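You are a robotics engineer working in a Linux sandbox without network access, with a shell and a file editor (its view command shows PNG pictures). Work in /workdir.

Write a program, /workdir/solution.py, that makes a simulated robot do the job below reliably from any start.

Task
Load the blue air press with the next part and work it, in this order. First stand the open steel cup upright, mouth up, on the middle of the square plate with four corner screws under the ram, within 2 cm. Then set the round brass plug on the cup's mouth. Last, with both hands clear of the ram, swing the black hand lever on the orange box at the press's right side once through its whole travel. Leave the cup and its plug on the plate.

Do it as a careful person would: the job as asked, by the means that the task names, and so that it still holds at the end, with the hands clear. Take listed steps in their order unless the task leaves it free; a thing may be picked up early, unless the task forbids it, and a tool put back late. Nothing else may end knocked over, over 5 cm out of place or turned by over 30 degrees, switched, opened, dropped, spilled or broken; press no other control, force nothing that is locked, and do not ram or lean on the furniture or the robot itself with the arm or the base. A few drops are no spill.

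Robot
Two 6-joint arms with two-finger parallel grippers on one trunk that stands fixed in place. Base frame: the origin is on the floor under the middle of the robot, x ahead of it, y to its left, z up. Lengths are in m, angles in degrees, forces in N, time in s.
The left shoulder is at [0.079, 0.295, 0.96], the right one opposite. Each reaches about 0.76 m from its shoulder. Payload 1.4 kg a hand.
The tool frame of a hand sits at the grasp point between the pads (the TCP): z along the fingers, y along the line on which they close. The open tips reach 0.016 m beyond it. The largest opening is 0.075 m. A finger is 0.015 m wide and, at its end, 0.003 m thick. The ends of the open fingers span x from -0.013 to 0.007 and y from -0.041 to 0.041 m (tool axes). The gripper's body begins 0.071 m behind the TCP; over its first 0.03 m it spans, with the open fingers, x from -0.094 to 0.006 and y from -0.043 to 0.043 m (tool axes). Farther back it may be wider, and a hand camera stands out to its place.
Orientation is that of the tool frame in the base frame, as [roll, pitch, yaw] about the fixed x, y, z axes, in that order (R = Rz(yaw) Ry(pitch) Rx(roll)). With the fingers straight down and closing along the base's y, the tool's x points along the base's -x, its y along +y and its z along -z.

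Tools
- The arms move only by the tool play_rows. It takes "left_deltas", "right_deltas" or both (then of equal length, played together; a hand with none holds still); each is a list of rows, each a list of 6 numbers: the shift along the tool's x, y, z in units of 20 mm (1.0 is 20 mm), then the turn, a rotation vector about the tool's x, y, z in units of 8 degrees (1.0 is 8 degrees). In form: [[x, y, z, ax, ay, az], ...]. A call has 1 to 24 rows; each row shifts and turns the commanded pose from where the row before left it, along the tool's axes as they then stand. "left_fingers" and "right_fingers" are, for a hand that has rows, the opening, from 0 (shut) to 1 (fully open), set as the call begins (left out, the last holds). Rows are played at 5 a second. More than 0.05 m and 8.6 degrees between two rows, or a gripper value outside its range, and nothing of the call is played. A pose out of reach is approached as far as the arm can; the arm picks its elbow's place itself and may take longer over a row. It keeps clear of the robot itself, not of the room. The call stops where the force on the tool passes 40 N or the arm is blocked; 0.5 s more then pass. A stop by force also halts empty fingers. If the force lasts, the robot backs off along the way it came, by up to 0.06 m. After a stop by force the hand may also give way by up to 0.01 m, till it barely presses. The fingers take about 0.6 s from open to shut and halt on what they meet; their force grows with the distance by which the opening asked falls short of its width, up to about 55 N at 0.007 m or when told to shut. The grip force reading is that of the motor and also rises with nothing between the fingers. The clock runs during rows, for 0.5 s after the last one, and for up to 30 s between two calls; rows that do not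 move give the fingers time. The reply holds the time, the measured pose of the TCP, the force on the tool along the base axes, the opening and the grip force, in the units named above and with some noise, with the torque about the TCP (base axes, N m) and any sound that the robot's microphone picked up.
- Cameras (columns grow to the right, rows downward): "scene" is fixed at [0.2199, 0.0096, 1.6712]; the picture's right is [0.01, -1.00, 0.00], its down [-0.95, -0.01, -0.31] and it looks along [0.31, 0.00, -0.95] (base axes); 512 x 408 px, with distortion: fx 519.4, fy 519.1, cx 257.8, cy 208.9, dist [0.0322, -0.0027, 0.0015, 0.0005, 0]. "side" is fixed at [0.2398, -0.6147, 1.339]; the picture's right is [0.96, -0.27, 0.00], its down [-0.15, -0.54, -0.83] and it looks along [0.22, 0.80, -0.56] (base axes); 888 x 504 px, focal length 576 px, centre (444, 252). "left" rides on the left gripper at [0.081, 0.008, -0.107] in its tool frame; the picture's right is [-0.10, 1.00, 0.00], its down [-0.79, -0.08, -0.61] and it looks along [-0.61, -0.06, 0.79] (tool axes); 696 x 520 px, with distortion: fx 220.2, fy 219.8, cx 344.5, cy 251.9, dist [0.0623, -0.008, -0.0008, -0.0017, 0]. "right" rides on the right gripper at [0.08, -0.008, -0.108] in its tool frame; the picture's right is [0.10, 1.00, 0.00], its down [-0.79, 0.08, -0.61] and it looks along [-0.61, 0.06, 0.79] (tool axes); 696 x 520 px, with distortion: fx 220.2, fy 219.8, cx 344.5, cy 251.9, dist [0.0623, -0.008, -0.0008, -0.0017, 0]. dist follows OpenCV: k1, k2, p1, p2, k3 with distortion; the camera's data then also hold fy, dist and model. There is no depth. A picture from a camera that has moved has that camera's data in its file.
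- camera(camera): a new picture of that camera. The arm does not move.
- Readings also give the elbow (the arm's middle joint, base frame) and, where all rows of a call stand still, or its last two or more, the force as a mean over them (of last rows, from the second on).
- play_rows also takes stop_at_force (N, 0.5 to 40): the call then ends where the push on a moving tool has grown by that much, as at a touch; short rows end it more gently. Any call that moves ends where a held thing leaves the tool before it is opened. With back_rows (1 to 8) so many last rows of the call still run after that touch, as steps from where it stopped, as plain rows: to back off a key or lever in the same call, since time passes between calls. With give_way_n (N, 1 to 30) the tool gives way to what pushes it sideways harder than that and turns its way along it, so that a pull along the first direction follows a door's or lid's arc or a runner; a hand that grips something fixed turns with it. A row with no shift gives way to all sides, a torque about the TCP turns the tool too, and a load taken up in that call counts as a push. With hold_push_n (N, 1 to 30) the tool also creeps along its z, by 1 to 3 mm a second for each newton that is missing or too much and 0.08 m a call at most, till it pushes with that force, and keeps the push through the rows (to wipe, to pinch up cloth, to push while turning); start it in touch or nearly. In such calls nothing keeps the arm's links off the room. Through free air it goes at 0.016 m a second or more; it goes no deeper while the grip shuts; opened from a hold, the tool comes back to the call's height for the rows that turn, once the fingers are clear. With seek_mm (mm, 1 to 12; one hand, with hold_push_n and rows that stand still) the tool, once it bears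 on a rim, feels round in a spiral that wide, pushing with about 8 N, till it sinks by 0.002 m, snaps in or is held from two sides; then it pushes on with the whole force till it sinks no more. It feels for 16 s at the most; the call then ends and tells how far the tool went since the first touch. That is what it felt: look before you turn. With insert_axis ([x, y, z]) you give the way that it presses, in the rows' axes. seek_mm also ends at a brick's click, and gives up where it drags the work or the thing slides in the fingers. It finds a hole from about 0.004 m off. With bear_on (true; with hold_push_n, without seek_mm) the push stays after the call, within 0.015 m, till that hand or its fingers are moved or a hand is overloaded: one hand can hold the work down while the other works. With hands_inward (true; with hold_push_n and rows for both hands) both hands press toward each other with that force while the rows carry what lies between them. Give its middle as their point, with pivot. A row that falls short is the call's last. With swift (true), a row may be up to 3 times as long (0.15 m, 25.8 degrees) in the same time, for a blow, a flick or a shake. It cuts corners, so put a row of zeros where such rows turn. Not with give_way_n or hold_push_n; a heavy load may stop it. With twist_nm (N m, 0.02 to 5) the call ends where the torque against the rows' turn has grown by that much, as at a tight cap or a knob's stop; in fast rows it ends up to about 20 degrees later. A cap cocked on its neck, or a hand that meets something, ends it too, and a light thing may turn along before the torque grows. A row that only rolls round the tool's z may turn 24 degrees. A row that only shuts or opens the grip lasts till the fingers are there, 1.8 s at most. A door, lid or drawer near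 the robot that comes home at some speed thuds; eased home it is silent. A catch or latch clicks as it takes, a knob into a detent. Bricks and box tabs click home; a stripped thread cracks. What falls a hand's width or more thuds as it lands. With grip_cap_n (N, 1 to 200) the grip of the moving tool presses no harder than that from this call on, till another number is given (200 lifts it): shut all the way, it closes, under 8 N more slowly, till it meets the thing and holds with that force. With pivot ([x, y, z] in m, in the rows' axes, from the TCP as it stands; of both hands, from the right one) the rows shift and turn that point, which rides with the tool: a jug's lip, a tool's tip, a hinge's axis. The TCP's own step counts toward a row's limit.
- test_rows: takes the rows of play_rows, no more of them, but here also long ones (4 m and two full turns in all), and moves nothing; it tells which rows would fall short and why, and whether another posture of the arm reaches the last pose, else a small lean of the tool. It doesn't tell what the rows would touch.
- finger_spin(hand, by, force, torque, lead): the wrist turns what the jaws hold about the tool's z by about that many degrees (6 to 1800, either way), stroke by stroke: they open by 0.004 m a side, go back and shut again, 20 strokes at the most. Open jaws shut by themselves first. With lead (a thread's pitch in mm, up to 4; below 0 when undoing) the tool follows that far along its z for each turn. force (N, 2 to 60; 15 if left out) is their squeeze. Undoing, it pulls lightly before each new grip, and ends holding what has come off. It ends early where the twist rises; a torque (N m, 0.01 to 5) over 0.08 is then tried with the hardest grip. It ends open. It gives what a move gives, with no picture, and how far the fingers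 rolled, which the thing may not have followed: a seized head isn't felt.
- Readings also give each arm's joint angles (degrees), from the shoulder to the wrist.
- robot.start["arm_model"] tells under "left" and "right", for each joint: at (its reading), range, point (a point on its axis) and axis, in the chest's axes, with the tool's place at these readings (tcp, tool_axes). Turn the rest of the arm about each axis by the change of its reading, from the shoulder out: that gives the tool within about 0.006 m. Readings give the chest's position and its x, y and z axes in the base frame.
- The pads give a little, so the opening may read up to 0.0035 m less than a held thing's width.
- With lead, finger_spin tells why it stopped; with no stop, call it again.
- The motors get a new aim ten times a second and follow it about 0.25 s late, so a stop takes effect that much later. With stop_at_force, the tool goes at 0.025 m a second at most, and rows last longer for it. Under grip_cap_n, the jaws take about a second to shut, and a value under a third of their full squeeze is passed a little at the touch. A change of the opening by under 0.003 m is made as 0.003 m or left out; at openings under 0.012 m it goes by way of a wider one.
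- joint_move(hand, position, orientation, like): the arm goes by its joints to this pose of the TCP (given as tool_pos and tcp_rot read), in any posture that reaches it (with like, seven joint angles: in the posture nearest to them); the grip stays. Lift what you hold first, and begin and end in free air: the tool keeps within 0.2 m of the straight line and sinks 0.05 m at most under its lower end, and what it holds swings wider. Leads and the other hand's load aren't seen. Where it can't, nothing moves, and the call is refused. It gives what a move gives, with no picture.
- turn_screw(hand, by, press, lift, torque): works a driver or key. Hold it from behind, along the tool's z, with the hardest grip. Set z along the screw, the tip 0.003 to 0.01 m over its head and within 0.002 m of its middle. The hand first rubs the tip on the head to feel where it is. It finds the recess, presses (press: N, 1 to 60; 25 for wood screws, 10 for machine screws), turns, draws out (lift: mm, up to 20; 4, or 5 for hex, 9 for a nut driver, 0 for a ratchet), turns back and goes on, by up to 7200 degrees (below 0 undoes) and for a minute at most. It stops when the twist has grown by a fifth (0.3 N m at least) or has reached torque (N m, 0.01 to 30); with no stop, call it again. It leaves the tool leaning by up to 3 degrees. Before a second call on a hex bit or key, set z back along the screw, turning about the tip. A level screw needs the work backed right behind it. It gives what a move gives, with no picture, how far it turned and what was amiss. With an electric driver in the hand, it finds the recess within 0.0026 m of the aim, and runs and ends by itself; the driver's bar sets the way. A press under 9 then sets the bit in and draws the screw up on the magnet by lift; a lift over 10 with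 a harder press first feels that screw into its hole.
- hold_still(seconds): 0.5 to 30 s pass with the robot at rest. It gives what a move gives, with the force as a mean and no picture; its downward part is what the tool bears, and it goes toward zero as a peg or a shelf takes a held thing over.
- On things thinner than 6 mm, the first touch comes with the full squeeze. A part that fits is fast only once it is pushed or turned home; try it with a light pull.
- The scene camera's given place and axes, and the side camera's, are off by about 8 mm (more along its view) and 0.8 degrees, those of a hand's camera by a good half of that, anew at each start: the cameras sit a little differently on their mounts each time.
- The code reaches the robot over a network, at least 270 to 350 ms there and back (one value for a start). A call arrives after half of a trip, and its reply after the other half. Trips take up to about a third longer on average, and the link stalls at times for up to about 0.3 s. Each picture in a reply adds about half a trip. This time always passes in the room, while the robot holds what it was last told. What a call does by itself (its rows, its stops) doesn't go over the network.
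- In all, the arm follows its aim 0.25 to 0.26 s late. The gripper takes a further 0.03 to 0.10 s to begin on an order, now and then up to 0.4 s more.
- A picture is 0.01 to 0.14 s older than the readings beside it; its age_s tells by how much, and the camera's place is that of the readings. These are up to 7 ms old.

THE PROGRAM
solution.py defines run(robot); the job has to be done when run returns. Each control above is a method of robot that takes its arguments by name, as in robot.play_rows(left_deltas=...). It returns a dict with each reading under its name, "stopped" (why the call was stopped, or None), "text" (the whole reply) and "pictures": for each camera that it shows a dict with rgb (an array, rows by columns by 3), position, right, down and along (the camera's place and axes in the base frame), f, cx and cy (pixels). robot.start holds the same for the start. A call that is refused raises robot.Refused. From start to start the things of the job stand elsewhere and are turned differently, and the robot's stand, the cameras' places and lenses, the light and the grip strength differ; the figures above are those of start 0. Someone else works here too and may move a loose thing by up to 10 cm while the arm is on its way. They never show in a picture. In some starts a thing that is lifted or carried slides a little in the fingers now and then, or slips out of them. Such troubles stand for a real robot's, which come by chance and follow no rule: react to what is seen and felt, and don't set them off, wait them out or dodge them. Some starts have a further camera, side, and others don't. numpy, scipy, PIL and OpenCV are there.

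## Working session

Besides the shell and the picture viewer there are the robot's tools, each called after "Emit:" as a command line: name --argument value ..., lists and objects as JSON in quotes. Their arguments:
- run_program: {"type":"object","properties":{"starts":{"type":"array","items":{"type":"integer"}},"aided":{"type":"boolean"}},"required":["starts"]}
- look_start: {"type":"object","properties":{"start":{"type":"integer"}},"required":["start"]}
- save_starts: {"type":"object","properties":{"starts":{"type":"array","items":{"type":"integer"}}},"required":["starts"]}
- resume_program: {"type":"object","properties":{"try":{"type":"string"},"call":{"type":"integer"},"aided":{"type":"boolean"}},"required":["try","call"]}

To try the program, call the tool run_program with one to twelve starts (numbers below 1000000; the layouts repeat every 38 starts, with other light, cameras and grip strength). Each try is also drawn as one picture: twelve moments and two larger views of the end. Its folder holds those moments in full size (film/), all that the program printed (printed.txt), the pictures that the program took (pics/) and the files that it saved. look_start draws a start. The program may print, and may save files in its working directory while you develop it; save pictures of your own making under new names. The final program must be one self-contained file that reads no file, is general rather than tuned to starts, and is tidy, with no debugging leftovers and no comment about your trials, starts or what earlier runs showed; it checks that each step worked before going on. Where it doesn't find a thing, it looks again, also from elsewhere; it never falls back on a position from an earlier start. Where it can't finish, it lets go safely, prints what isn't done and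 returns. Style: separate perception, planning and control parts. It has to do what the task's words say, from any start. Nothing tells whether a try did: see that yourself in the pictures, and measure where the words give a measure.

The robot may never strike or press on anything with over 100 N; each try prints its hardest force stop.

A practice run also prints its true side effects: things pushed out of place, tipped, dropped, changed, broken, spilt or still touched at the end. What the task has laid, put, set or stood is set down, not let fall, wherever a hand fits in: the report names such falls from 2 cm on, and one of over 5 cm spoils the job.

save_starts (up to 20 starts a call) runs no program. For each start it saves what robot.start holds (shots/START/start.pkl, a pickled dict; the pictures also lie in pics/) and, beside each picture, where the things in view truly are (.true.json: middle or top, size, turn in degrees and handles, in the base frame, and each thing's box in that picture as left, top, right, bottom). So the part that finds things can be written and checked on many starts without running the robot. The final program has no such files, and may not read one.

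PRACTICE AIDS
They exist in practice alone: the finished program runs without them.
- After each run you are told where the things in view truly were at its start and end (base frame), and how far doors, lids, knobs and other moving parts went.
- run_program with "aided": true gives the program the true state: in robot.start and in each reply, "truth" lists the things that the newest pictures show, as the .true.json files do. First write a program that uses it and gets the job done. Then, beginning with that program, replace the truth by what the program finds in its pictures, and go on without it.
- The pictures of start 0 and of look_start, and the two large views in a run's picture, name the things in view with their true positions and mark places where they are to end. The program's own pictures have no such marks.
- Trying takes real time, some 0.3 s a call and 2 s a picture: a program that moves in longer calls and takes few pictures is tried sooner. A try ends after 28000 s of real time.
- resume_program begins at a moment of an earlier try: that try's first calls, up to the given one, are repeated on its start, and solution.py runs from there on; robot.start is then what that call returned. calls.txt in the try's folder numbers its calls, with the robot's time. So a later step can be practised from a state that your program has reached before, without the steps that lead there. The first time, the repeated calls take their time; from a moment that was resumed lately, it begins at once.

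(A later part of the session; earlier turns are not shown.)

```bash
cd /workdir; cat > lst.py <<'E'
import json,pickle,glob,numpy as np
for s in range(40):
    T={}
    for f in glob.glob(f'shots/{s}/pics/*.true.json'):
        for t in json.load(open(f))['things']: T[t['name']]=t
    st=pickle.load(open(f'shots/{s}/start.pkl','rb'))
    c=T['steel housing'];p=T['brass end plug'];b=T['press bolster'];l=T['press lever']
    print(s,'cup',c['centre'],c['size'],c['tilt'],'plug',p['centre'],p['size'],p['tilt'],'pl',b['top'],b['size'],b['yaw'],'lev',l['pivot'],l['handles'],l['axis'],l['now'],l['shut_open'], [k for k in T if k not in('steel housing','brass end plug','press bolster','press lever')])
for s in range(40):
    st=pickle.load(open(f'shots/{s}/start.pkl','rb'))
    print(s,st['left_tool_pos'],st['right_tool_pos'],st['chest position'],st['pictures']['scene']['position'],st['pictures']['scene']['along'],st['pictures']['scene']['f'],list(st['pictures']), st['pictures']['side']['position'])
E
python3 lst.py
```

```text
0 cup [0.476, 0.138, 0.81] [0.07, 0.07, 0.06] 0 plug [0.63, 0.239, 0.791] [0.062, 0.062, 0.022] 0 pl [0.61, 0.055, 0.795] [0.12, 0.12] -90.0 lev [0.6, -0.22, 0.69] [[0.491, -0.22, 0.741]] [0.0, -1.0, 0.0] -25.0 [-25.0, 25.0] []
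1 cup [0.522, 0.284, 0.81] [0.07, 0.07, 0.06] 0 plug [0.68, 0.287, 0.791] [0.062, 0.062, 0.022] 0 pl [0.66, 0.105, 0.795] [0.12, 0.12] -90.0 lev [0.65, -0.17, 0.69] [[0.541, -0.17, 0.741]] [0.0, -1.0, 0.0] -25.0 [-25.0, 25.0] []
2 cup [0.462, 0.191, 0.81] [0.07, 0.07, 0.06] 0 plug [0.58, 0.189, 0.791] [0.062, 0.062, 0.022] 0 pl [0.56, 0.005, 0.795] [0.12, 0.12] -90.0 lev [0.55, -0.27, 0.69] [[0.441, -0.27, 0.741]] [0.0, -1.0, 0.0] -25.0 [-25.0, 25.0] []
3 cup [0.49, 0.112, 0.81] [0.07, 0.07, 0.06] 0 plug [0.63, 0.238, 0.791] [0.062, 0.062, 0.022] 0 pl [0.61, 0.055, 0.795] [0.12, 0.12] -90.0 lev [0.6, -0.22, 0.69] [[0.491, -0.22, 0.741]] [0.0, -1.0, 0.0] -25.0 [-25.0, 25.0] []
4 cup [0.534, 0.239, 0.81] [0.07, 0.07, 0.06] 0 plug [0.68, 0.215, 0.791] [0.062, 0.062, 0.022] 0 pl [0.66, 0.055, 0.795] [0.12, 0.12] -90.0 lev [0.65, -0.22, 0.69] [[0.541, -0.22, 0.741]] [0.0, -1.0, 0.0] -25.0 [-25.0, 25.0] []
5 cup [0.478, 0.11, 0.81] [0.07, 0.07, 0.06] 0 plug [0.63, 0.292, 0.791] [0.062, 0.062, 0.022] 0 pl [0.61, 0.105, 0.795] [0.12, 0.12] -90.0 lev [0.6, -0.17, 0.69] [[0.491, -0.17, 0.741]] [0.0, -1.0, 0.0] -25.0 [-25.0, 25.0] []
6 cup [0.462, 0.187, 0.81] [0.07, 0.07, 0.06] 0 plug [0.58, 0.185, 0.791] [0.062, 0.062, 0.022] 0 pl [0.56, 0.005, 0.795] [0.12, 0.12] -90.0 lev [0.55, -0.27, 0.69] [[0.441, -0.27, 0.741]] [0.0, -1.0, 0.0] -25.0 [-25.0, 25.0] ['hex plug']
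7 cup [0.439, 0.2, 0.81] [0.07, 0.07, 0.06] 0 plug [0.562, 0.197, 0.791] [0.062, 0.062, 0.022] 0 pl [0.56, 0.055, 0.795] [0.12, 0.12] -90.0 lev [0.55, -0.22, 0.69] [[0.441, -0.22, 0.741]] [0.0, -1.0, 0.0] -25.0 [-25.0, 25.0] []
8 cup [0.475, 0.287, 0.81] [0.07, 0.07, 0.06] 0 plug [0.61, 0.247, 0.791] [0.062, 0.062, 0.022] 0 pl [0.61, 0.105, 0.795] [0.12, 0.12] -90.0 lev [0.6, -0.17, 0.69] [[0.491, -0.17, 0.741]] [0.0, -1.0, 0.0] -25.0 [-25.0, 25.0] []
9 cup [0.509, 0.25, 0.81] [0.07, 0.07, 0.06] 0 plug [0.63, 0.238, 0.791] [0.062, 0.062, 0.022] 0 pl [0.61, 0.055, 0.795] [0.12, 0.12] -90.0 lev [0.6, -0.22, 0.69] [[0.491, -0.22, 0.741]] [0.0, -1.0, 0.0] -25.0 [-25.0, 25.0] []
10 cup [0.494, 0.255, 0.81] [0.07, 0.07, 0.06] 0 plug [0.63, 0.218, 0.791] [0.062, 0.062, 0.022] 0 pl [0.61, 0.055, 0.795] [0.12, 0.12] -90.0 lev [0.6, -0.22, 0.69] [[0.491, -0.22, 0.741]] [0.0, -1.0, 0.0] -25.0 [-25.0, 25.0] []
11 cup [0.456, 0.241, 0.81] [0.07, 0.07, 0.06] 0 plug [0.58, 0.223, 0.791] [0.062, 0.062, 0.022] 0 pl [0.56, 0.055, 0.795] [0.12, 0.12] -90.0 lev [0.55, -0.22, 0.69] [[0.441, -0.22, 0.741]] [0.0, -1.0, 0.0] -25.0 [-25.0, 25.0] []
12 cup [0.49, 0.128, 0.81] [0.07, 0.07, 0.06] 0 plug [0.63, 0.292, 0.791] [0.062, 0.062, 0.022] 0 pl [0.61, 0.105, 0.795] [0.12, 0.12] -90.0 lev [0.6, -0.17, 0.69] [[0.491, -0.17, 0.741]] [0.0, -1.0, 0.0] -25.0 [-25.0, 25.0] []
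13 cup [0.445, 0.201, 0.81] [0.07, 0.07, 0.06] 0 plug [0.58, 0.196, 0.791] [0.062, 0.062, 0.022] 0 pl [0.56, 0.005, 0.795] [0.12, 0.12] -90.0 lev [0.55, -0.27, 0.69] [[0.441, -0.27, 0.741]] [0.0, -1.0, 0.0] -25.0 [-25.0, 25.0] []
14 cup [0.535, 0.26, 0.81] [0.07, 0.07, 0.06] 0 plug [0.63, 0.242, 0.791] [0.062, 0.062, 0.022] 0 pl [0.61, 0.055, 0.795] [0.12, 0.12] -90.0 lev [0.6, -0.22, 0.69] [[0.491, -0.22, 0.741]] [0.0, -1.0, 0.0] -25.0 [-25.0, 25.0] []
15 cup [0.55, 0.204, 0.81] [0.07, 0.07, 0.06] 0 plug [0.68, 0.178, 0.791] [0.062, 0.062, 0.022] 0 pl [0.66, 0.005, 0.795] [0.12, 0.12] -90.0 lev [0.65, -0.27, 0.69] [[0.541, -0.27, 0.741]] [0.0, -1.0, 0.0] -25.0 [-25.0, 25.0] []
16 cup [0.552, 0.311, 0.81] [0.07, 0.07, 0.06] 0 plug [0.68, 0.274, 0.791] [0.062, 0.062, 0.022] 0 pl [0.66, 0.105, 0.795] [0.12, 0.12] -90.0 lev [0.65, -0.17, 0.69] [[0.541, -0.17, 0.741]] [0.0, -1.0, 0.0] -25.0 [-25.0, 25.0] []
17 cup [0.524, 0.187, 0.81] [0.07, 0.07, 0.06] 0 plug [0.63, 0.18, 0.791] [0.062, 0.062, 0.022] 0 pl [0.61, 0.005, 0.795] [0.12, 0.12] -90.0 lev [0.6, -0.27, 0.69] [[0.491, -0.27, 0.741]] [0.0, -1.0, 0.0] -25.0 [-25.0, 25.0] []
18 cup [0.427, 0.251, 0.81] [0.07, 0.07, 0.06] 0 plug [0.56, 0.247, 0.791] [0.062, 0.062, 0.022] 0 pl [0.56, 0.105, 0.795] [0.12, 0.12] -90.0 lev [0.55, -0.17, 0.69] [[0.441, -0.17, 0.741]] [0.0, -1.0, 0.0] -25.0 [-25.0, 25.0] []
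19 cup [0.422, 0.273, 0.81] [0.07, 0.07, 0.06] 0 plug [0.58, 0.219, 0.791] [0.062, 0.062, 0.022] 0 pl [0.56, 0.055, 0.795] [0.12, 0.12] -90.0 lev [0.55, -0.22, 0.69] [[0.441, -0.22, 0.741]] [0.0, -1.0, 0.0] -25.0 [-25.0, 25.0] []
20 cup [0.476, 0.16, 0.81] [0.07, 0.07, 0.06] 0 plug [0.63, 0.182, 0.791] [0.062, 0.062, 0.022] 0 pl [0.61, 0.005, 0.795] [0.12, 0.12] -90.0 lev [0.6, -0.27, 0.69] [[0.491, -0.27, 0.741]] [0.0, -1.0, 0.0] -25.0 [-25.0, 25.0] []
21 cup [0.482, 0.177, 0.81] [0.07, 0.07, 0.06] 0 plug [0.58, 0.19, 0.791] [0.062, 0.062, 0.022] 0 pl [0.56, 0.005, 0.795] [0.12, 0.12] -90.0 lev [0.55, -0.27, 0.69] [[0.441, -0.27, 0.741]] [0.0, -1.0, 0.0] -25.0 [-25.0, 25.0] ['hex plug']
22 cup [0.522, 0.209, 0.81] [0.07, 0.07, 0.06] 0 plug [0.68, 0.24, 0.791] [0.062, 0.062, 0.022] 0 pl [0.66, 0.055, 0.795] [0.12, 0.12] -90.0 lev [0.65, -0.22, 0.69] [[0.541, -0.22, 0.741]] [0.0, -1.0, 0.0] -25.0 [-25.0, 25.0] []
23 cup [0.509, 0.169, 0.81] [0.07, 0.07, 0.06] 0 plug [0.63, 0.175, 0.791] [0.062, 0.062, 0.022] 0 pl [0.61, 0.005, 0.795] [0.12, 0.12] -90.0 lev [0.6, -0.27, 0.69] [[0.491, -0.27, 0.741]] [0.0, -1.0, 0.0] -25.0 [-25.0, 25.0] []
24 cup [0.541, 0.201, 0.81] [0.07, 0.07, 0.06] 0 plug [0.63, 0.245, 0.791] [0.062, 0.062, 0.022] 0 pl [0.61, 0.055, 0.795] [0.12, 0.12] -90.0 lev [0.6, -0.22, 0.69] [[0.491, -0.22, 0.741]] [0.0, -1.0, 0.0] -25.0 [-25.0, 25.0] []
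25 cup [0.577, 0.217, 0.81] [0.07, 0.07, 0.06] 0 plug [0.68, 0.245, 0.791] [0.062, 0.062, 0.022] 0 pl [0.66, 0.055, 0.795] [0.12, 0.12] -90.0 lev [0.65, -0.22, 0.69] [[0.541, -0.22, 0.741]] [0.0, -1.0, 0.0] -25.0 [-25.0, 25.0] []
26 cup [0.48, 0.132, 0.81] [0.07, 0.07, 0.06] 0 plug [0.63, 0.188, 0.791] [0.062, 0.062, 0.022] 0 pl [0.61, 0.005, 0.795] [0.12, 0.12] -90.0 lev [0.6, -0.27, 0.69] [[0.491, -0.27, 0.741]] [0.0, -1.0, 0.0] -25.0 [-25.0, 25.0] []
27 cup [0.43, 0.285, 0.81] [0.07, 0.07, 0.06] 0 plug [0.58, 0.294, 0.791] [0.062, 0.062, 0.022] 0 pl [0.56, 0.105, 0.795] [0.12, 0.12] -90.0 lev [0.55, -0.17, 0.69] [[0.441, -0.17, 0.741]] [0.0, -1.0, 0.0] -25.0 [-25.0, 25.0] []
28 cup [0.488, 0.206, 0.81] [0.07, 0.07, 0.06] 0 plug [0.616, 0.197, 0.791] [0.062, 0.062, 0.022] 0 pl [0.61, 0.055, 0.795] [0.12, 0.12] -90.0 lev [0.6, -0.22, 0.69] [[0.491, -0.22, 0.741]] [0.0, -1.0, 0.0] -25.0 [-25.0, 25.0] []
29 cup [0.529, 0.186, 0.81] [0.07, 0.07, 0.06] 0 plug [0.668, 0.247, 0.791] [0.062, 0.062, 0.022] 0 pl [0.66, 0.105, 0.795] [0.12, 0.12] -90.0 lev [0.65, -0.17, 0.69] [[0.541, -0.17, 0.741]] [0.0, -1.0, 0.0] -25.0 [-25.0, 25.0] []
30 cup [0.472, 0.232, 0.81] [0.07, 0.07, 0.06] 0 plug [0.58, 0.228, 0.791] [0.062, 0.062, 0.022] 0 pl [0.56, 0.055, 0.795] [0.12, 0.12] -90.0 lev [0.55, -0.22, 0.69] [[0.441, -0.22, 0.741]] [0.0, -1.0, 0.0] -25.0 [-25.0, 25.0] []
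31 cup [0.49, 0.155, 0.81] [0.07, 0.07, 0.06] 0 plug [0.63, 0.291, 0.791] [0.062, 0.062, 0.022] 0 pl [0.61, 0.105, 0.795] [0.12, 0.12] -90.0 lev [0.6, -0.17, 0.69] [[0.491, -0.17, 0.741]] [0.0, -1.0, 0.0] -25.0 [-25.0, 25.0] []
32 cup [0.514, 0.296, 0.81] [0.07, 0.07, 0.06] 0 plug [0.63, 0.275, 0.791] [0.062, 0.062, 0.022] 0 pl [0.61, 0.105, 0.795] [0.12, 0.12] -90.0 lev [0.6, -0.17, 0.69] [[0.491, -0.17, 0.741]] [0.0, -1.0, 0.0] -25.0 [-25.0, 25.0] []
33 cup [0.44, 0.223, 0.81] [0.07, 0.07, 0.06] 0 plug [0.58, 0.237, 0.791] [0.062, 0.062, 0.022] 0 pl [0.56, 0.055, 0.795] [0.12, 0.12] -90.0 lev [0.55, -0.22, 0.69] [[0.441, -0.22, 0.741]] [0.0, -1.0, 0.0] -25.0 [-25.0, 25.0] []
34 cup [0.493, 0.287, 0.81] [0.07, 0.07, 0.06] 0 plug [0.58, 0.283, 0.791] [0.062, 0.062, 0.022] 0 pl [0.56, 0.105, 0.795] [0.12, 0.12] -90.0 lev [0.55, -0.17, 0.69] [[0.441, -0.17, 0.741]] [0.0, -1.0, 0.0] -25.0 [-25.0, 25.0] []
35 cup [0.432, 0.232, 0.81] [0.07, 0.07, 0.06] 0 plug [0.58, 0.287, 0.791] [0.062, 0.062, 0.022] 0 pl [0.56, 0.105, 0.795] [0.12, 0.12] -90.0 lev [0.55, -0.17, 0.69] [[0.441, -0.17, 0.741]] [0.0, -1.0, 0.0] -25.0 [-25.0, 25.0] []
36 cup [0.519, 0.16, 0.81] [0.07, 0.07, 0.06] 0 plug [0.63, 0.189, 0.791] [0.062, 0.062, 0.022] 0 pl [0.61, 0.005, 0.795] [0.12, 0.12] -90.0 lev [0.6, -0.27, 0.69] [[0.491, -0.27, 0.741]] [0.0, -1.0, 0.0] -25.0 [-25.0, 25.0] []
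37 cup [0.476, 0.158, 0.81] [0.07, 0.07, 0.06] 0 plug [0.63, 0.232, 0.791] [0.062, 0.062, 0.022] 0 pl [0.61, 0.055, 0.795] [0.12, 0.12] -90.0 lev [0.6, -0.22, 0.69] [[0.491, -0.22, 0.741]] [0.0, -1.0, 0.0] -25.0 [-25.0, 25.0] []
38 cup [0.476, 0.138, 0.81] [0.07, 0.07, 0.06] 0 plug [0.63, 0.239, 0.791] [0.062, 0.062, 0.022] 0 pl [0.61, 0.055, 0.795] [0.12, 0.12] -90.0 lev [0.6, -0.22, 0.69] [[0.491, -0.22, 0.741]] [0.0, -1.0, 0.0] -25.0 [-25.0, 25.0] []
39 cup [0.522, 0.284, 0.81] [0.07, 0.07, 0.06] 0 plug [0.68, 0.287, 0.791] [0.062, 0.062, 0.022] 0 pl [0.66, 0.105, 0.795] [0.12, 0.12] -90.0 lev [0.65, -0.17, 0.69] [[0.541, -0.17, 0.741]] [0.0, -1.0, 0.0] -25.0 [-25.0, 25.0] []
0 [0.3345, 0.2123, 0.9971] [0.2654, -0.0575, 0.9966] [0.0, -0.0, 0.9599] [0.2199 0.0096 1.6712] [ 0.3124  0.0017 -0.95  ] 519.4 ['scene', 'right', 'left', 'side'] [ 0.2398 -0.6147  1.339 ]
1 [0.2836, 0.2701, 0.9953] [0.2658, -0.0567, 0.9967] [0.0002, 0.0001, 0.9601] [ 0.3498 -0.1125  1.6881] [ 0.0985  0.2182 -0.9709] 360.3 ['scene', 'right', 'left', 'side'] [ 0.8453 -0.4378  1.4415]
2 [0.3265, 0.2224, 0.9963] [0.2637, -0.0734, 1.0262] [-0.0002, -0.0, 0.9599] [ 0.1003 -0.2601  1.999 ] [ 0.2823  0.2587 -0.9238] 552.8 ['scene', 'right', 'left', 'side'] [0.5477 0.7813 1.7163]
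3 [0.3233, 0.2268, 0.9964] [0.3133, -0.1152, 0.9963] [0.0001, -0.0, 0.96] [ 0.2912 -0.171   1.6683] [ 0.1258  0.1843 -0.9748] 441.9 ['scene', 'right', 'left', 'side'] [0.6992 0.5396 1.4482]
4 [0.3164, 0.2395, 0.9959] [0.2657, -0.0652, 0.9958] [0.0002, 0.0001, 0.9601] [0.2451 0.0165 1.6717] [ 0.3555  0.0105 -0.9346] 544.9 ['scene', 'right', 'left', 'side'] [0.7038 0.5297 1.4793]
5 [0.3122, 0.2431, 0.9965] [0.2577, -0.0922, 1.0173] [-0.0001, -0.0, 0.9599] [0.2317 0.2182 1.6624] [ 0.2982 -0.2177 -0.9293] 435.6 ['scene', 'right', 'left', 'side'] [ 0.3469 -0.5431  1.4199]
6 [0.2419, 0.4855, 0.9948] [0.2582, -0.091, 0.9958] [-0.0001, 0.0001, 0.9601] [0.098  0.1211 2.1278] [ 0.2193 -0.098  -0.9707] 552.8 ['scene', 'right', 'left', 'side'] [0.249  0.6325 1.6195]
7 [0.2312, 0.4958, 0.9955] [0.2684, -0.0504, 0.9962] [0.0001, 0.0001, 0.9602] [0.2032 0.0044 1.7742] [ 0.1958  0.152  -0.9688] 456.6 ['scene', 'right', 'left', 'side'] [0.6795 0.6171 1.5976]
8 [0.2994, 0.2584, 1.029] [0.2701, -0.0226, 0.9967] [0.0, -0.0001, 0.9601] [0.313  0.0556 1.7082] [ 0.115  -0.0065 -0.9933] 498.5 ['scene', 'right', 'left', 'side'] [ 0.833  -0.8058  1.5808]
9 [0.2253, 0.4995, 1.0298] [0.2659, -0.0573, 0.9965] [-0.0, 0.0001, 0.9599] [ 0.1637 -0.0436  1.7522] [ 0.3371  0.0801 -0.9381] 497.7 ['scene', 'right', 'left', 'side'] [ 0.5401 -0.5968  1.4531]
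10 [0.2252, 0.5002, 0.9949] [0.2708, -0.0308, 0.9959] [-0.0001, -0.0, 0.9601] [0.231  0.3505 1.7589] [ 0.2599 -0.3332 -0.9063] 552.8 ['scene', 'right', 'left', 'side'] [0.0133 0.9834 2.2514]
11 [0.2238, 0.5049, 0.9951] [0.2698, -0.0313, 0.9969] [-0.0001, -0.0001, 0.96] [ 0.0452 -0.0912  2.0914] [ 0.2725  0.2006 -0.941 ] 552.8 ['scene', 'right', 'left', 'side'] [ 0.4705 -0.5846  1.4595]
12 [0.286, 0.1706, 0.9957] [0.2696, -0.0344, 0.9969] [0.0001, 0.0001, 0.96] [0.3207 0.1528 1.6977] [ 0.1894 -0.0783 -0.9788] 552.8 ['scene', 'right', 'left', 'side'] [ 0.4852 -0.6276  1.3175]
13 [0.3207, 0.2288, 0.9956] [0.2678, -0.0477, 0.9968] [-0.0001, -0.0, 0.9599] [ 0.2337 -0.1567  1.6899] [ 0.2061  0.2501 -0.946 ] 551.0 ['scene', 'right', 'left', 'side'] [ 0.7473 -0.5942  1.3581]
14 [0.3104, 0.251, 1.0333] [0.2707, -0.0292, 0.9967] [0.0001, -0.0001, 0.9601] [0.2166 0.0503 1.6897] [ 0.3368 -0.0154 -0.9414] 552.8 ['scene', 'right', 'left', 'side'] [ 0.611  -0.6092  1.3996]
15 [0.2442, 0.4838, 0.9945] [0.2666, -0.0605, 0.9968] [0.0001, 0.0001, 0.9602] [0.1653 0.1823 2.1369] [ 0.2254 -0.1761 -0.9582] 552.8 ['scene', 'right', 'left', 'side'] [ 0.2616 -0.553   1.5108]
16 [0.287, 0.2695, 1.0328] [0.2717, -0.0117, 0.9972] [0.0, -0.0001, 0.96] [ 0.2079 -0.0197  1.67  ] [ 0.3579  0.1295 -0.9247] 421.2 ['scene', 'right', 'left', 'side'] [ 0.2741 -0.8588  1.5764]
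17 [0.3311, 0.2126, 0.9967] [0.3116, -0.1171, 0.9965] [0.0001, 0.0, 0.9599] [0.3276 0.0144 1.7013] [ 0.1168  0.0215 -0.9929] 441.8 ['scene', 'right', 'left', 'side'] [ 0.6837 -0.6734  1.3094]
18 [0.3024, 0.2543, 0.9961] [0.2705, -0.0275, 0.9967] [0.0001, -0.0, 0.9601] [ 0.249  -0.048   1.6896] [ 0.1923  0.1861 -0.9635] 552.8 ['scene', 'right', 'left', 'side'] [ 0.4889 -0.5392  1.4504]
19 [0.3139, 0.291, 0.9954] [0.2677, -0.0461, 0.9972] [0.0, 0.0, 0.9599] [ 0.2874 -0.2221  1.6829] [ 0.0456  0.3195 -0.9465] 361.4 ['scene', 'right', 'left', 'side'] [ 0.8017 -0.8905  1.5029]
20 [0.248, 0.4808, 0.9949] [0.309, -0.1237, 0.9965] [-0.0, -0.0001, 0.96] [0.3403 0.3771 1.7555] [ 0.1379 -0.4405 -0.8871] 552.8 ['scene', 'right', 'left', 'side'] [ 0.384  -0.7709  1.7972]
21 [0.2437, 0.4842, 0.9956] [0.2619, -0.0809, 0.997] [0.0002, -0.0001, 0.9601] [ 0.1717 -0.0311  1.7753] [ 0.2448  0.1566 -0.9568] 430.7 ['scene', 'right', 'left', 'side'] [ 0.4836 -0.6568  1.3898]
22 [0.2329, 0.4939, 1.0212] [0.264, -0.0656, 0.9954] [0.0, -0.0, 0.9598] [0.2394 0.0788 1.7916] [ 0.2746  0.1025 -0.9561] 407.4 ['scene', 'right', 'left', 'side'] [0.2936 0.7122 1.5738]
23 [0.2462, 0.4776, 1.0247] [0.2617, -0.0772, 0.9962] [-0.0001, -0.0001, 0.9602] [0.1612 0.1814 1.7566] [ 0.3262 -0.1903 -0.9259] 552.8 ['scene', 'right', 'left', 'side'] [ 0.2045 -0.4035  1.6146]
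24 [0.2265, 0.4877, 1.0318] [0.2701, -0.036, 0.9967] [-0.0001, 0.0001, 0.9602] [0.2541 0.9515 1.8063] [ 0.1632 -0.7105 -0.6846] 552.8 ['scene', 'right', 'left', 'side'] [0.8055 0.6825 1.4971]
25 [0.2841, 0.1733, 0.996] [0.2676, -0.0475, 0.997] [0.0, 0.0, 0.96] [ 0.3533 -0.2722  1.6479] [ 0.1867  0.3349 -0.9236] 366.7 ['scene', 'right', 'left', 'side'] [ 0.1013 -0.8887  1.5006]
26 [0.2506, 0.4772, 0.9945] [0.2643, -0.0722, 0.9965] [0.0, -0.0001, 0.96] [0.1748 0.0416 1.7629] [ 0.3272  0.096  -0.9401] 396.1 ['scene', 'right', 'left', 'side'] [0.2801 0.7198 1.5342]
27 [0.313, 0.2428, 0.9964] [0.2693, -0.0215, 0.9958] [-0.0, -0.0001, 0.96] [ 0.382  -0.6165  1.3705] [-0.0335  0.8067 -0.59  ] 459.3 ['scene', 'right', 'left', 'side'] [ 0.3613 -1.2396  1.7874]
28 [0.3268, 0.2204, 0.9963] [0.2599, -0.0862, 0.996] [-0.0, 0.0, 0.96] [ 0.201  -0.0423  2.0217] [ 0.1856  0.0302 -0.9822] 552.8 ['scene', 'right', 'left', 'side'] [ 0.2781 -0.6583  1.3014]
29 [0.2285, 0.4969, 0.9951] [0.2626, -0.0764, 0.9967] [-0.0001, -0.0001, 0.9599] [0.2501 0.0944 1.7726] [ 0.2641  0.1116 -0.958 ] 427.7 ['scene', 'right', 'left', 'side'] [ 0.8613 -0.4068  1.4909]
30 [0.3135, 0.2385, 1.0178] [0.2707, -0.035, 0.9964] [0.0, 0.0001, 0.9601] [0.2789 0.012  1.7059] [ 0.1313  0.0142 -0.9912] 552.8 ['scene', 'right', 'left', 'side'] [ 0.5405 -0.5411  1.4813]
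31 [0.227, 0.4983, 0.9944] [0.269, -0.0456, 0.9977] [0.0, 0.0001, 0.9601] [ 0.2984 -0.0533  1.7558] [ 0.1303  0.0786 -0.9884] 487.3 ['scene', 'right', 'left', 'side'] [0.0718 0.8537 1.8311]
32 [0.2892, 0.2687, 0.9961] [0.2668, -0.0595, 0.9964] [-0.0001, 0.0001, 0.9599] [0.2961 0.1077 1.7104] [ 0.1542  0.0127 -0.988 ] 480.1 ['scene', 'right', 'left', 'side'] [ 0.7149 -0.6056  1.3046]
33 [0.3284, 0.2232, 0.9962] [0.2669, -0.0605, 0.996] [-0.0, -0.0001, 0.9599] [ 0.2391 -0.1073  1.6887] [ 0.1949  0.2156 -0.9568] 552.8 ['scene', 'right', 'left', 'side'] [ 0.2666 -0.6747  1.3025]
34 [0.2905, 0.2658, 0.9962] [0.2719, -0.0301, 0.9963] [-0.0, -0.0, 0.96] [ 0.2668 -0.2101  1.6692] [ 0.1277  0.33   -0.9353] 348.3 ['scene', 'right', 'left', 'side'] [0.7103 0.8377 1.6977]
35 [0.2932, 0.2653, 1.0189] [0.2668, -0.0604, 0.9965] [-0.0001, -0.0001, 0.9601] [ 0.2601 -0.1496  1.6801] [ 0.1321  0.323  -0.9371] 526.5 ['scene', 'right', 'left', 'side'] [ 0.7982 -0.7441  1.6514]
36 [0.2476, 0.4806, 1.0203] [0.3099, -0.1202, 0.9965] [-0.0001, 0.0, 0.9601] [ 0.159  -0.0331  2.1224] [ 0.1983  0.1199 -0.9728] 552.8 ['scene', 'right', 'left', 'side'] [ 0.6888 -0.8962  1.626 ]
37 [0.2371, 0.4889, 0.9951] [0.2689, -0.044, 0.9972] [-0.0001, -0.0, 0.9601] [0.2149 0.0597 1.7642] [ 0.2365  0.0942 -0.9671] 416.1 ['scene', 'right', 'left', 'side'] [ 0.3357 -0.6119  1.3877]
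38 [0.2876, 0.1718, 0.9966] [0.26, -0.0833, 1.0246] [-0.0001, 0.0001, 0.96] [0.2183 0.0555 1.6693] [ 0.2909 -0.023  -0.9565] 510.4 ['scene', 'right', 'left', 'side'] [ 0.5865 -0.7258  1.7703]
39 [0.2143, 0.5128, 0.9949] [0.2721, -0.014, 0.9967] [0.0001, 0.0, 0.9599] [0.1455 0.0713 1.766 ] [ 0.367   0.1555 -0.9172] 418.5 ['scene', 'right', 'left', 'side'] [ 0.2228 -0.579   1.4012]
```

```bash
cd /workdir; mkdir -p v; cat > mont.py <<'E'
import pickle,sys,numpy as np,cv2
def load(s): return pickle.load(open(f'shots/{s}/start.pkl','rb'))
def mont(ims,cols,name,w=None):
    h0=max(i.shape[0] for i in ims); w0=max(i.shape[1] for i in ims)
    rows=(len(ims)+cols-1)//cols
    M=np.zeros((rows*h0,cols*w0,3),np.uint8)
    for k,i in enumerate(ims):
        M[k//cols*h0:k//cols*h0+i.shape[0],k%cols*w0:k%cols*w0+i.shape[1]]=i
    if w: M=cv2.resize(M,(w,int(M.shape[0]*w/M.shape[1])),interpolation=cv2.INTER_AREA)
    cv2.imwrite(name,M[:,:,::-1])
if __name__=='__main__':
    for g in range(4):
        ims=[]
        for s in range(g*12,min(40,g*12+12)):
            im=load(s)['pictures']['scene']['rgb'].copy()
            cv2.putText(im,str(s),(5,20),0,0.7,(255,255,0),2); ims.append(im)
        mont(ims,4,f'v/scene{g}.png')
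    print(set(load(s)['pictures']['scene']['rgb'].shape for s in range(40)))
E
python3 mont.py
```

```text
{(408, 512, 3)}
```

View /workdir/v/scene0.png

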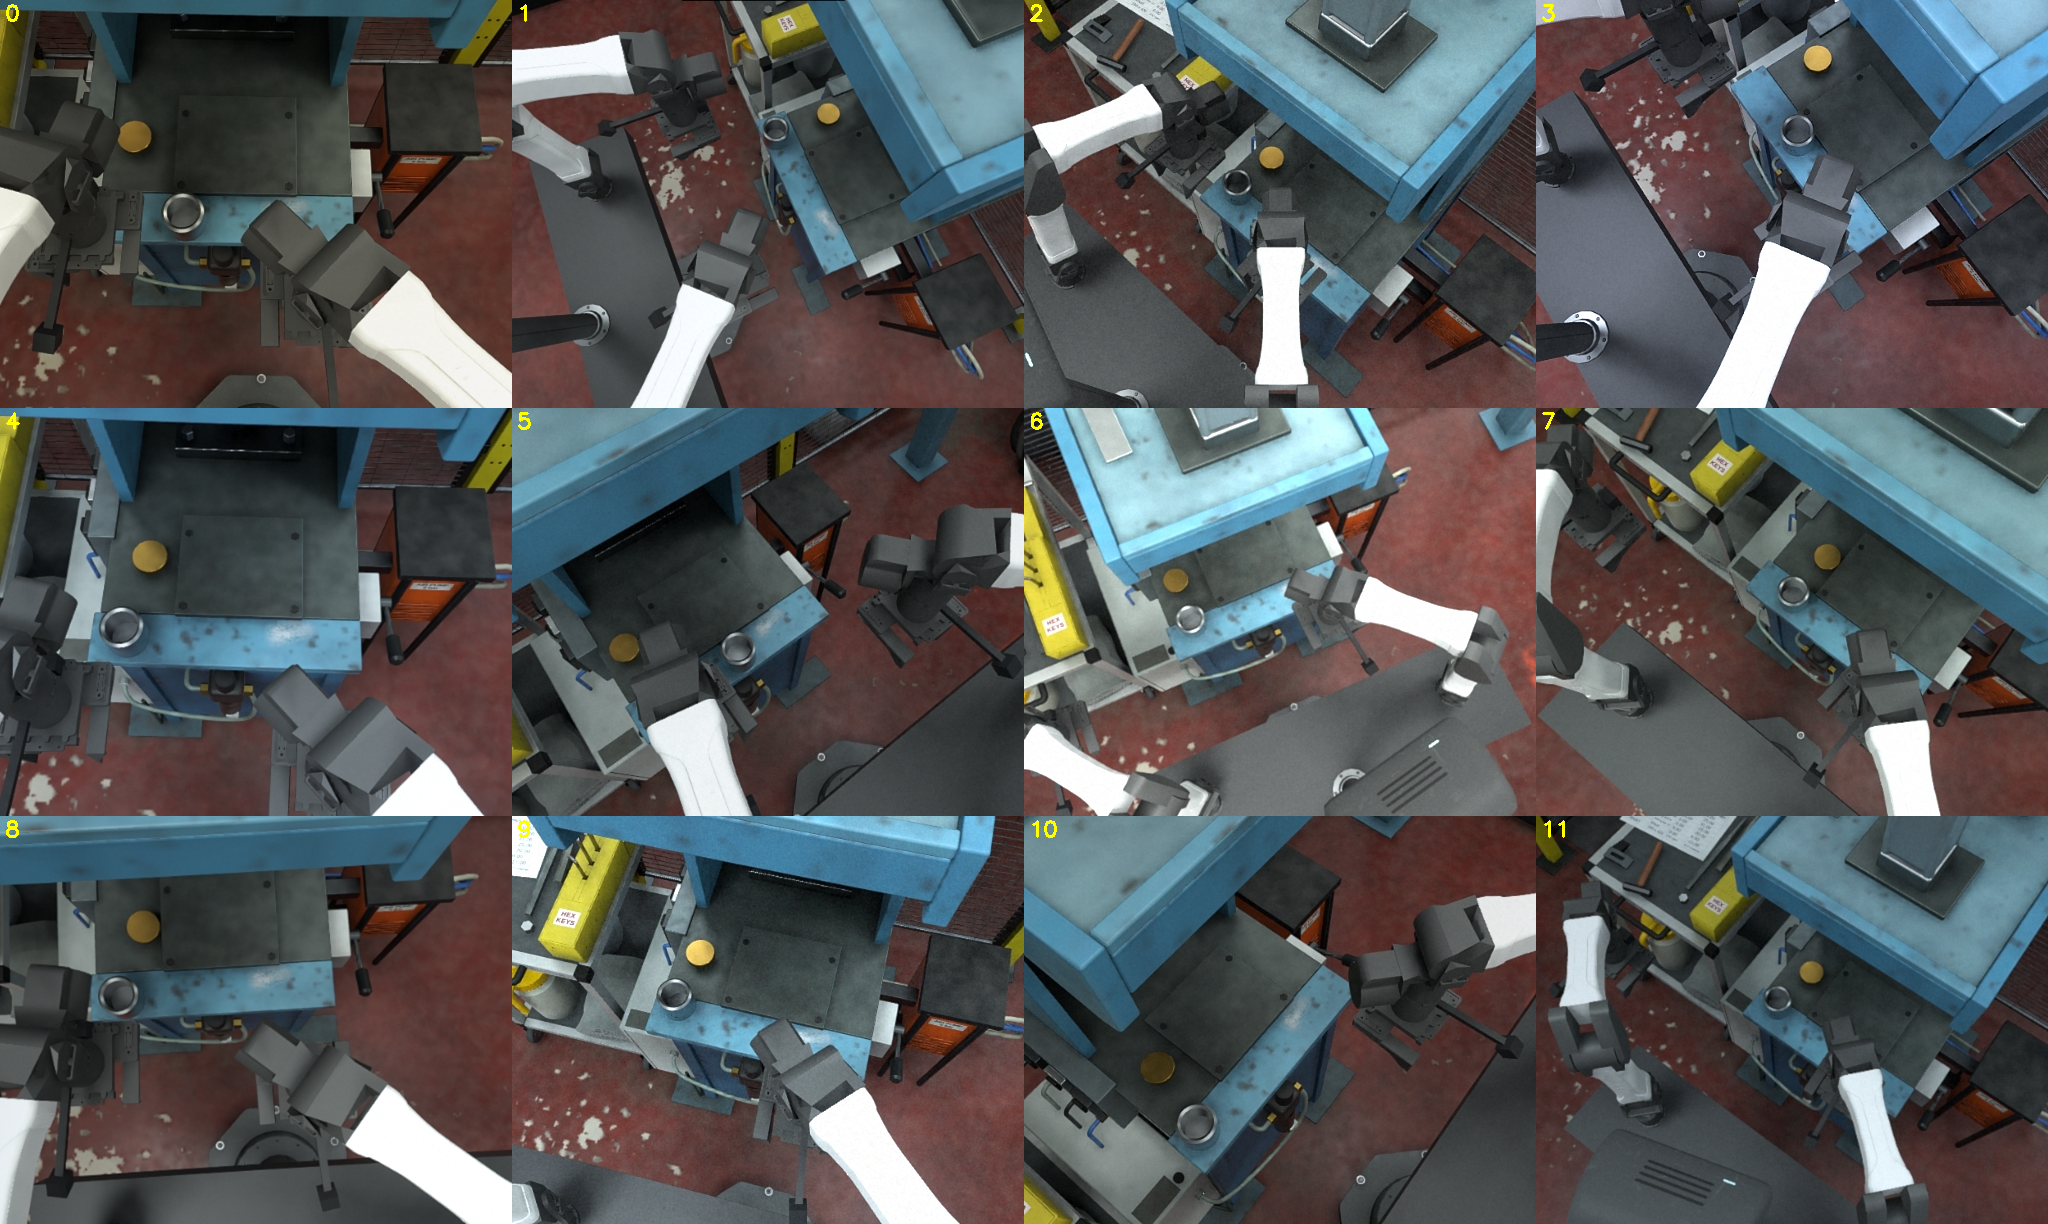

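View /workdir/v/scene1.png

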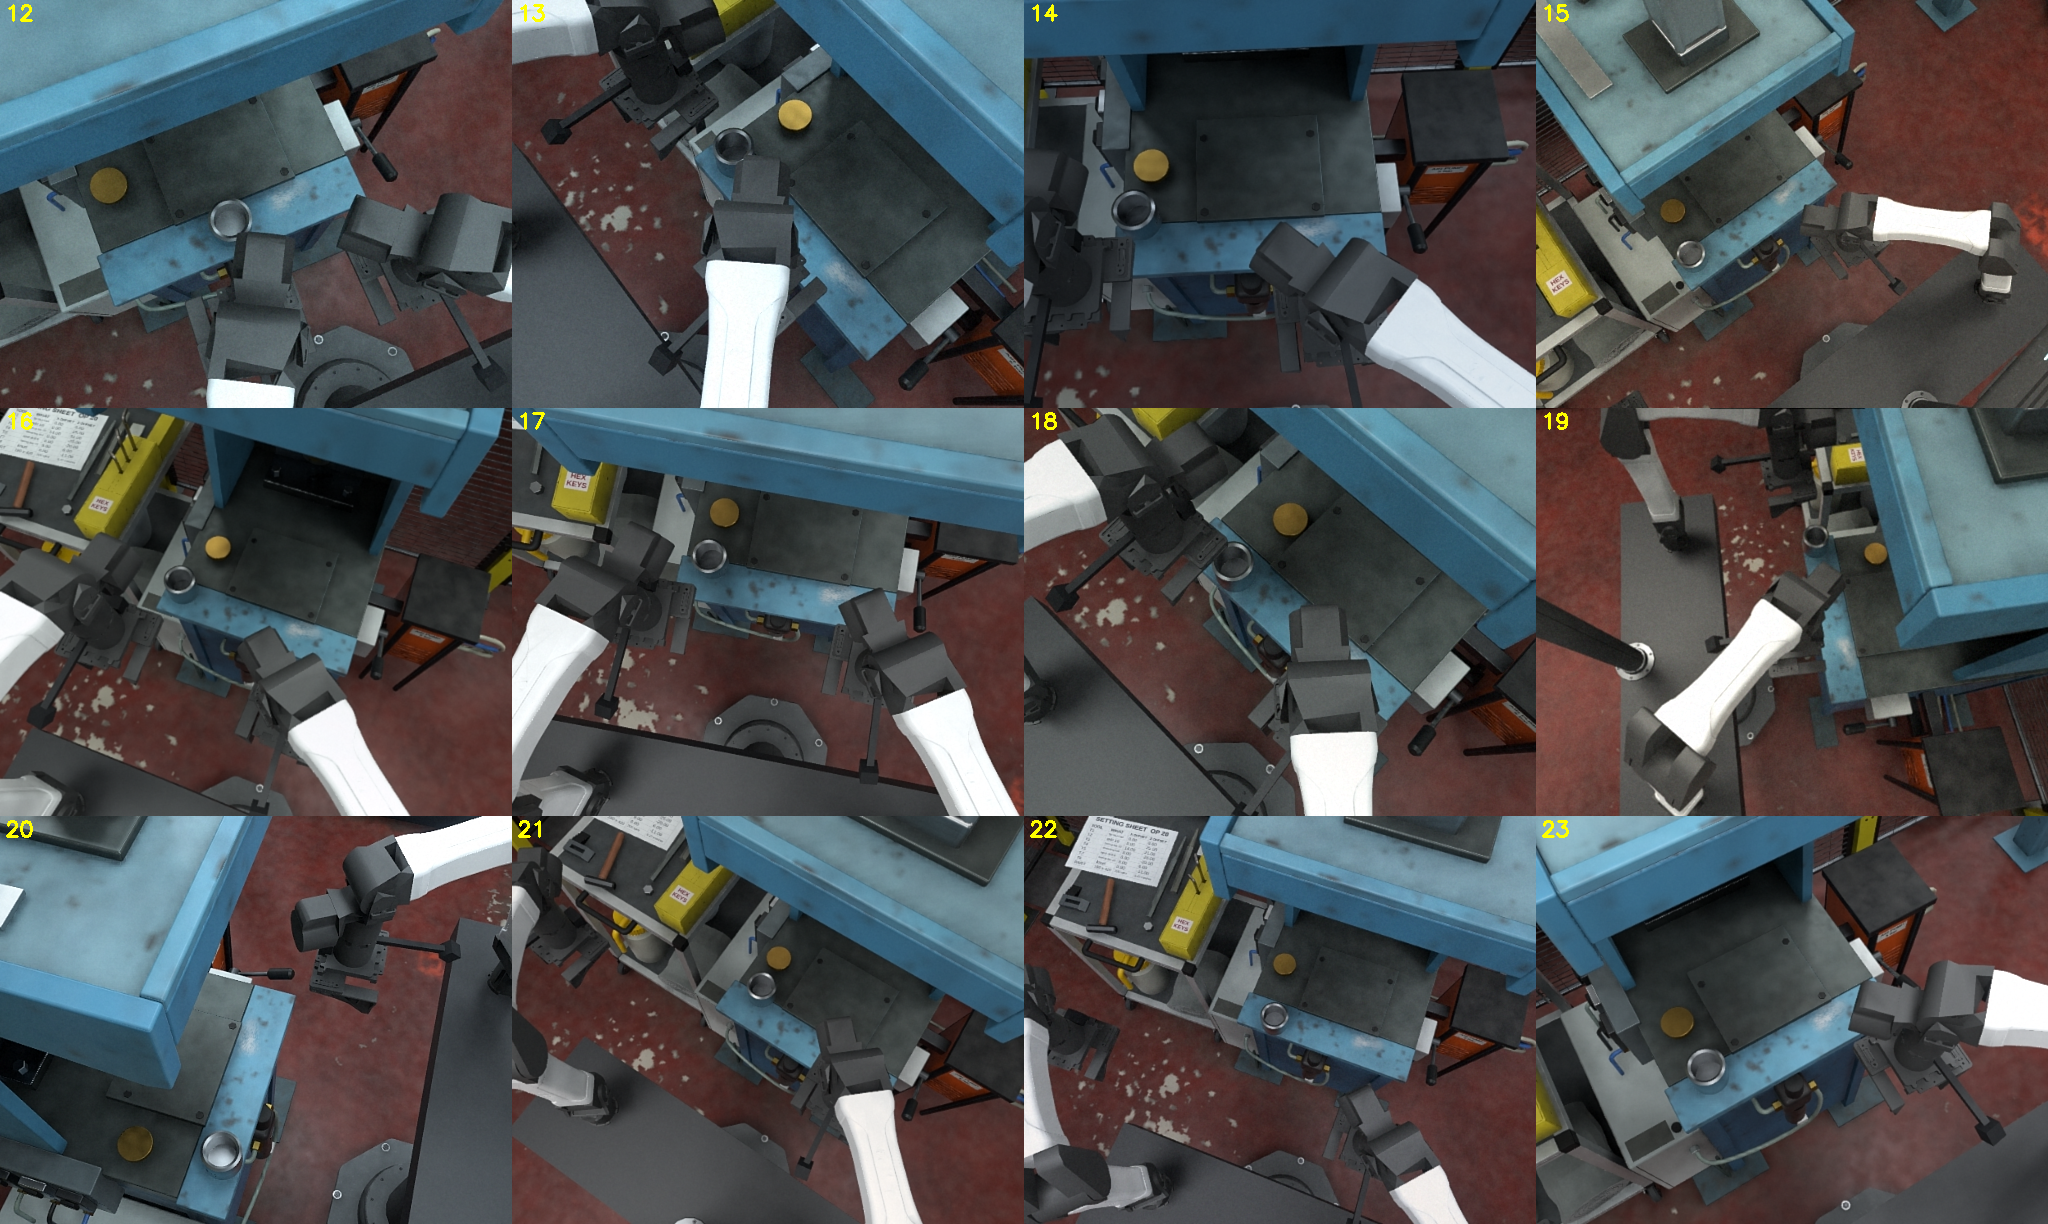

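View /workdir/v/scene2.png

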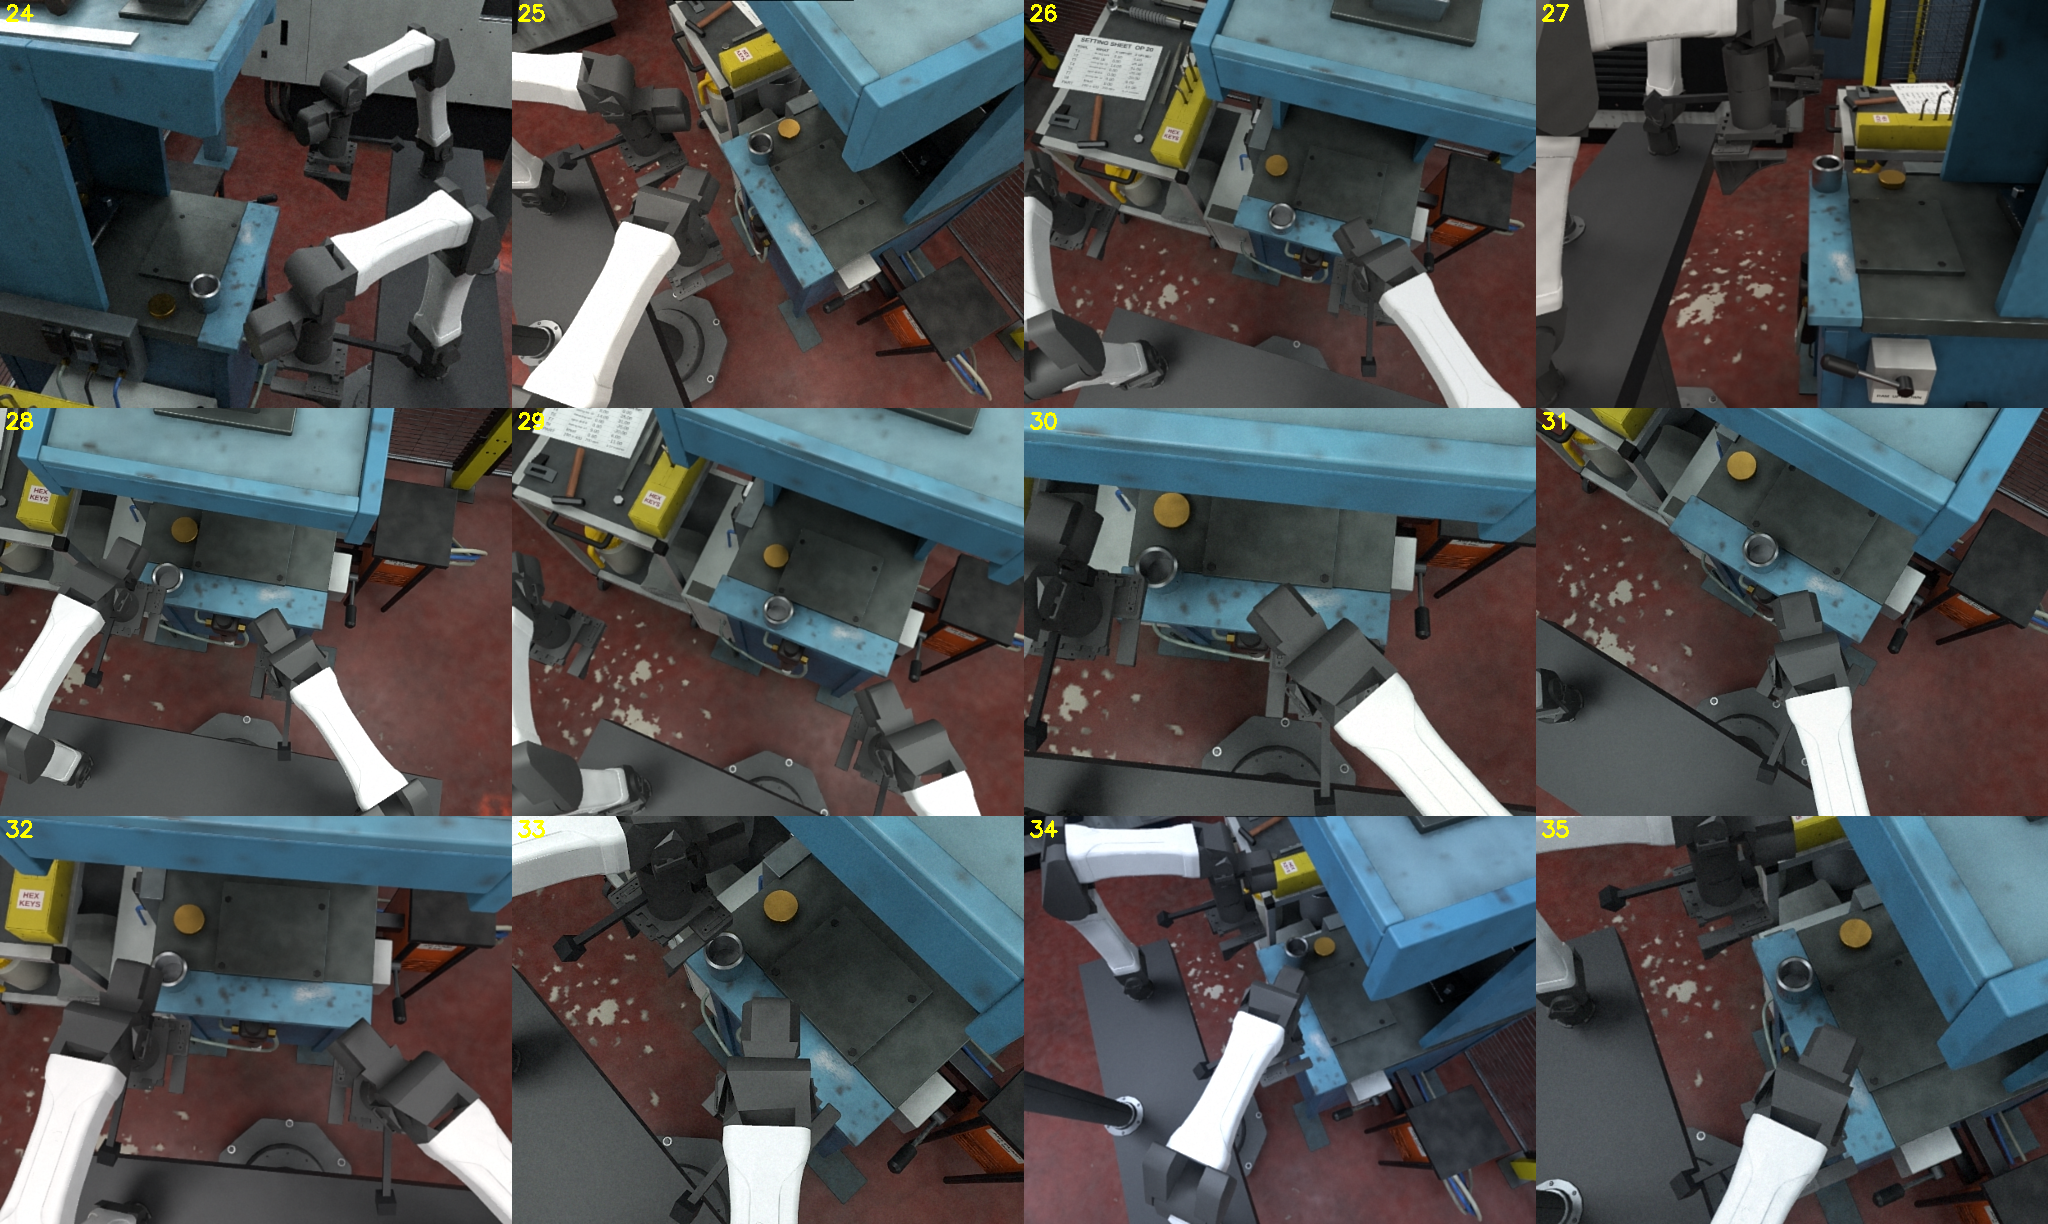

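```bash
cd /workdir; python3 -c "
from mont import *
ims=[]
for s in [0,1,3,12,13,17,28,32]:
    im=load(s)['pictures']['side']['rgb'].copy()
    cv2.putText(im,str(s),(5,20),0,0.7,(255,255,0),2); ims.append(im)
mont(ims,2,'v/side0.png')
"
```

```text
(no output)
```

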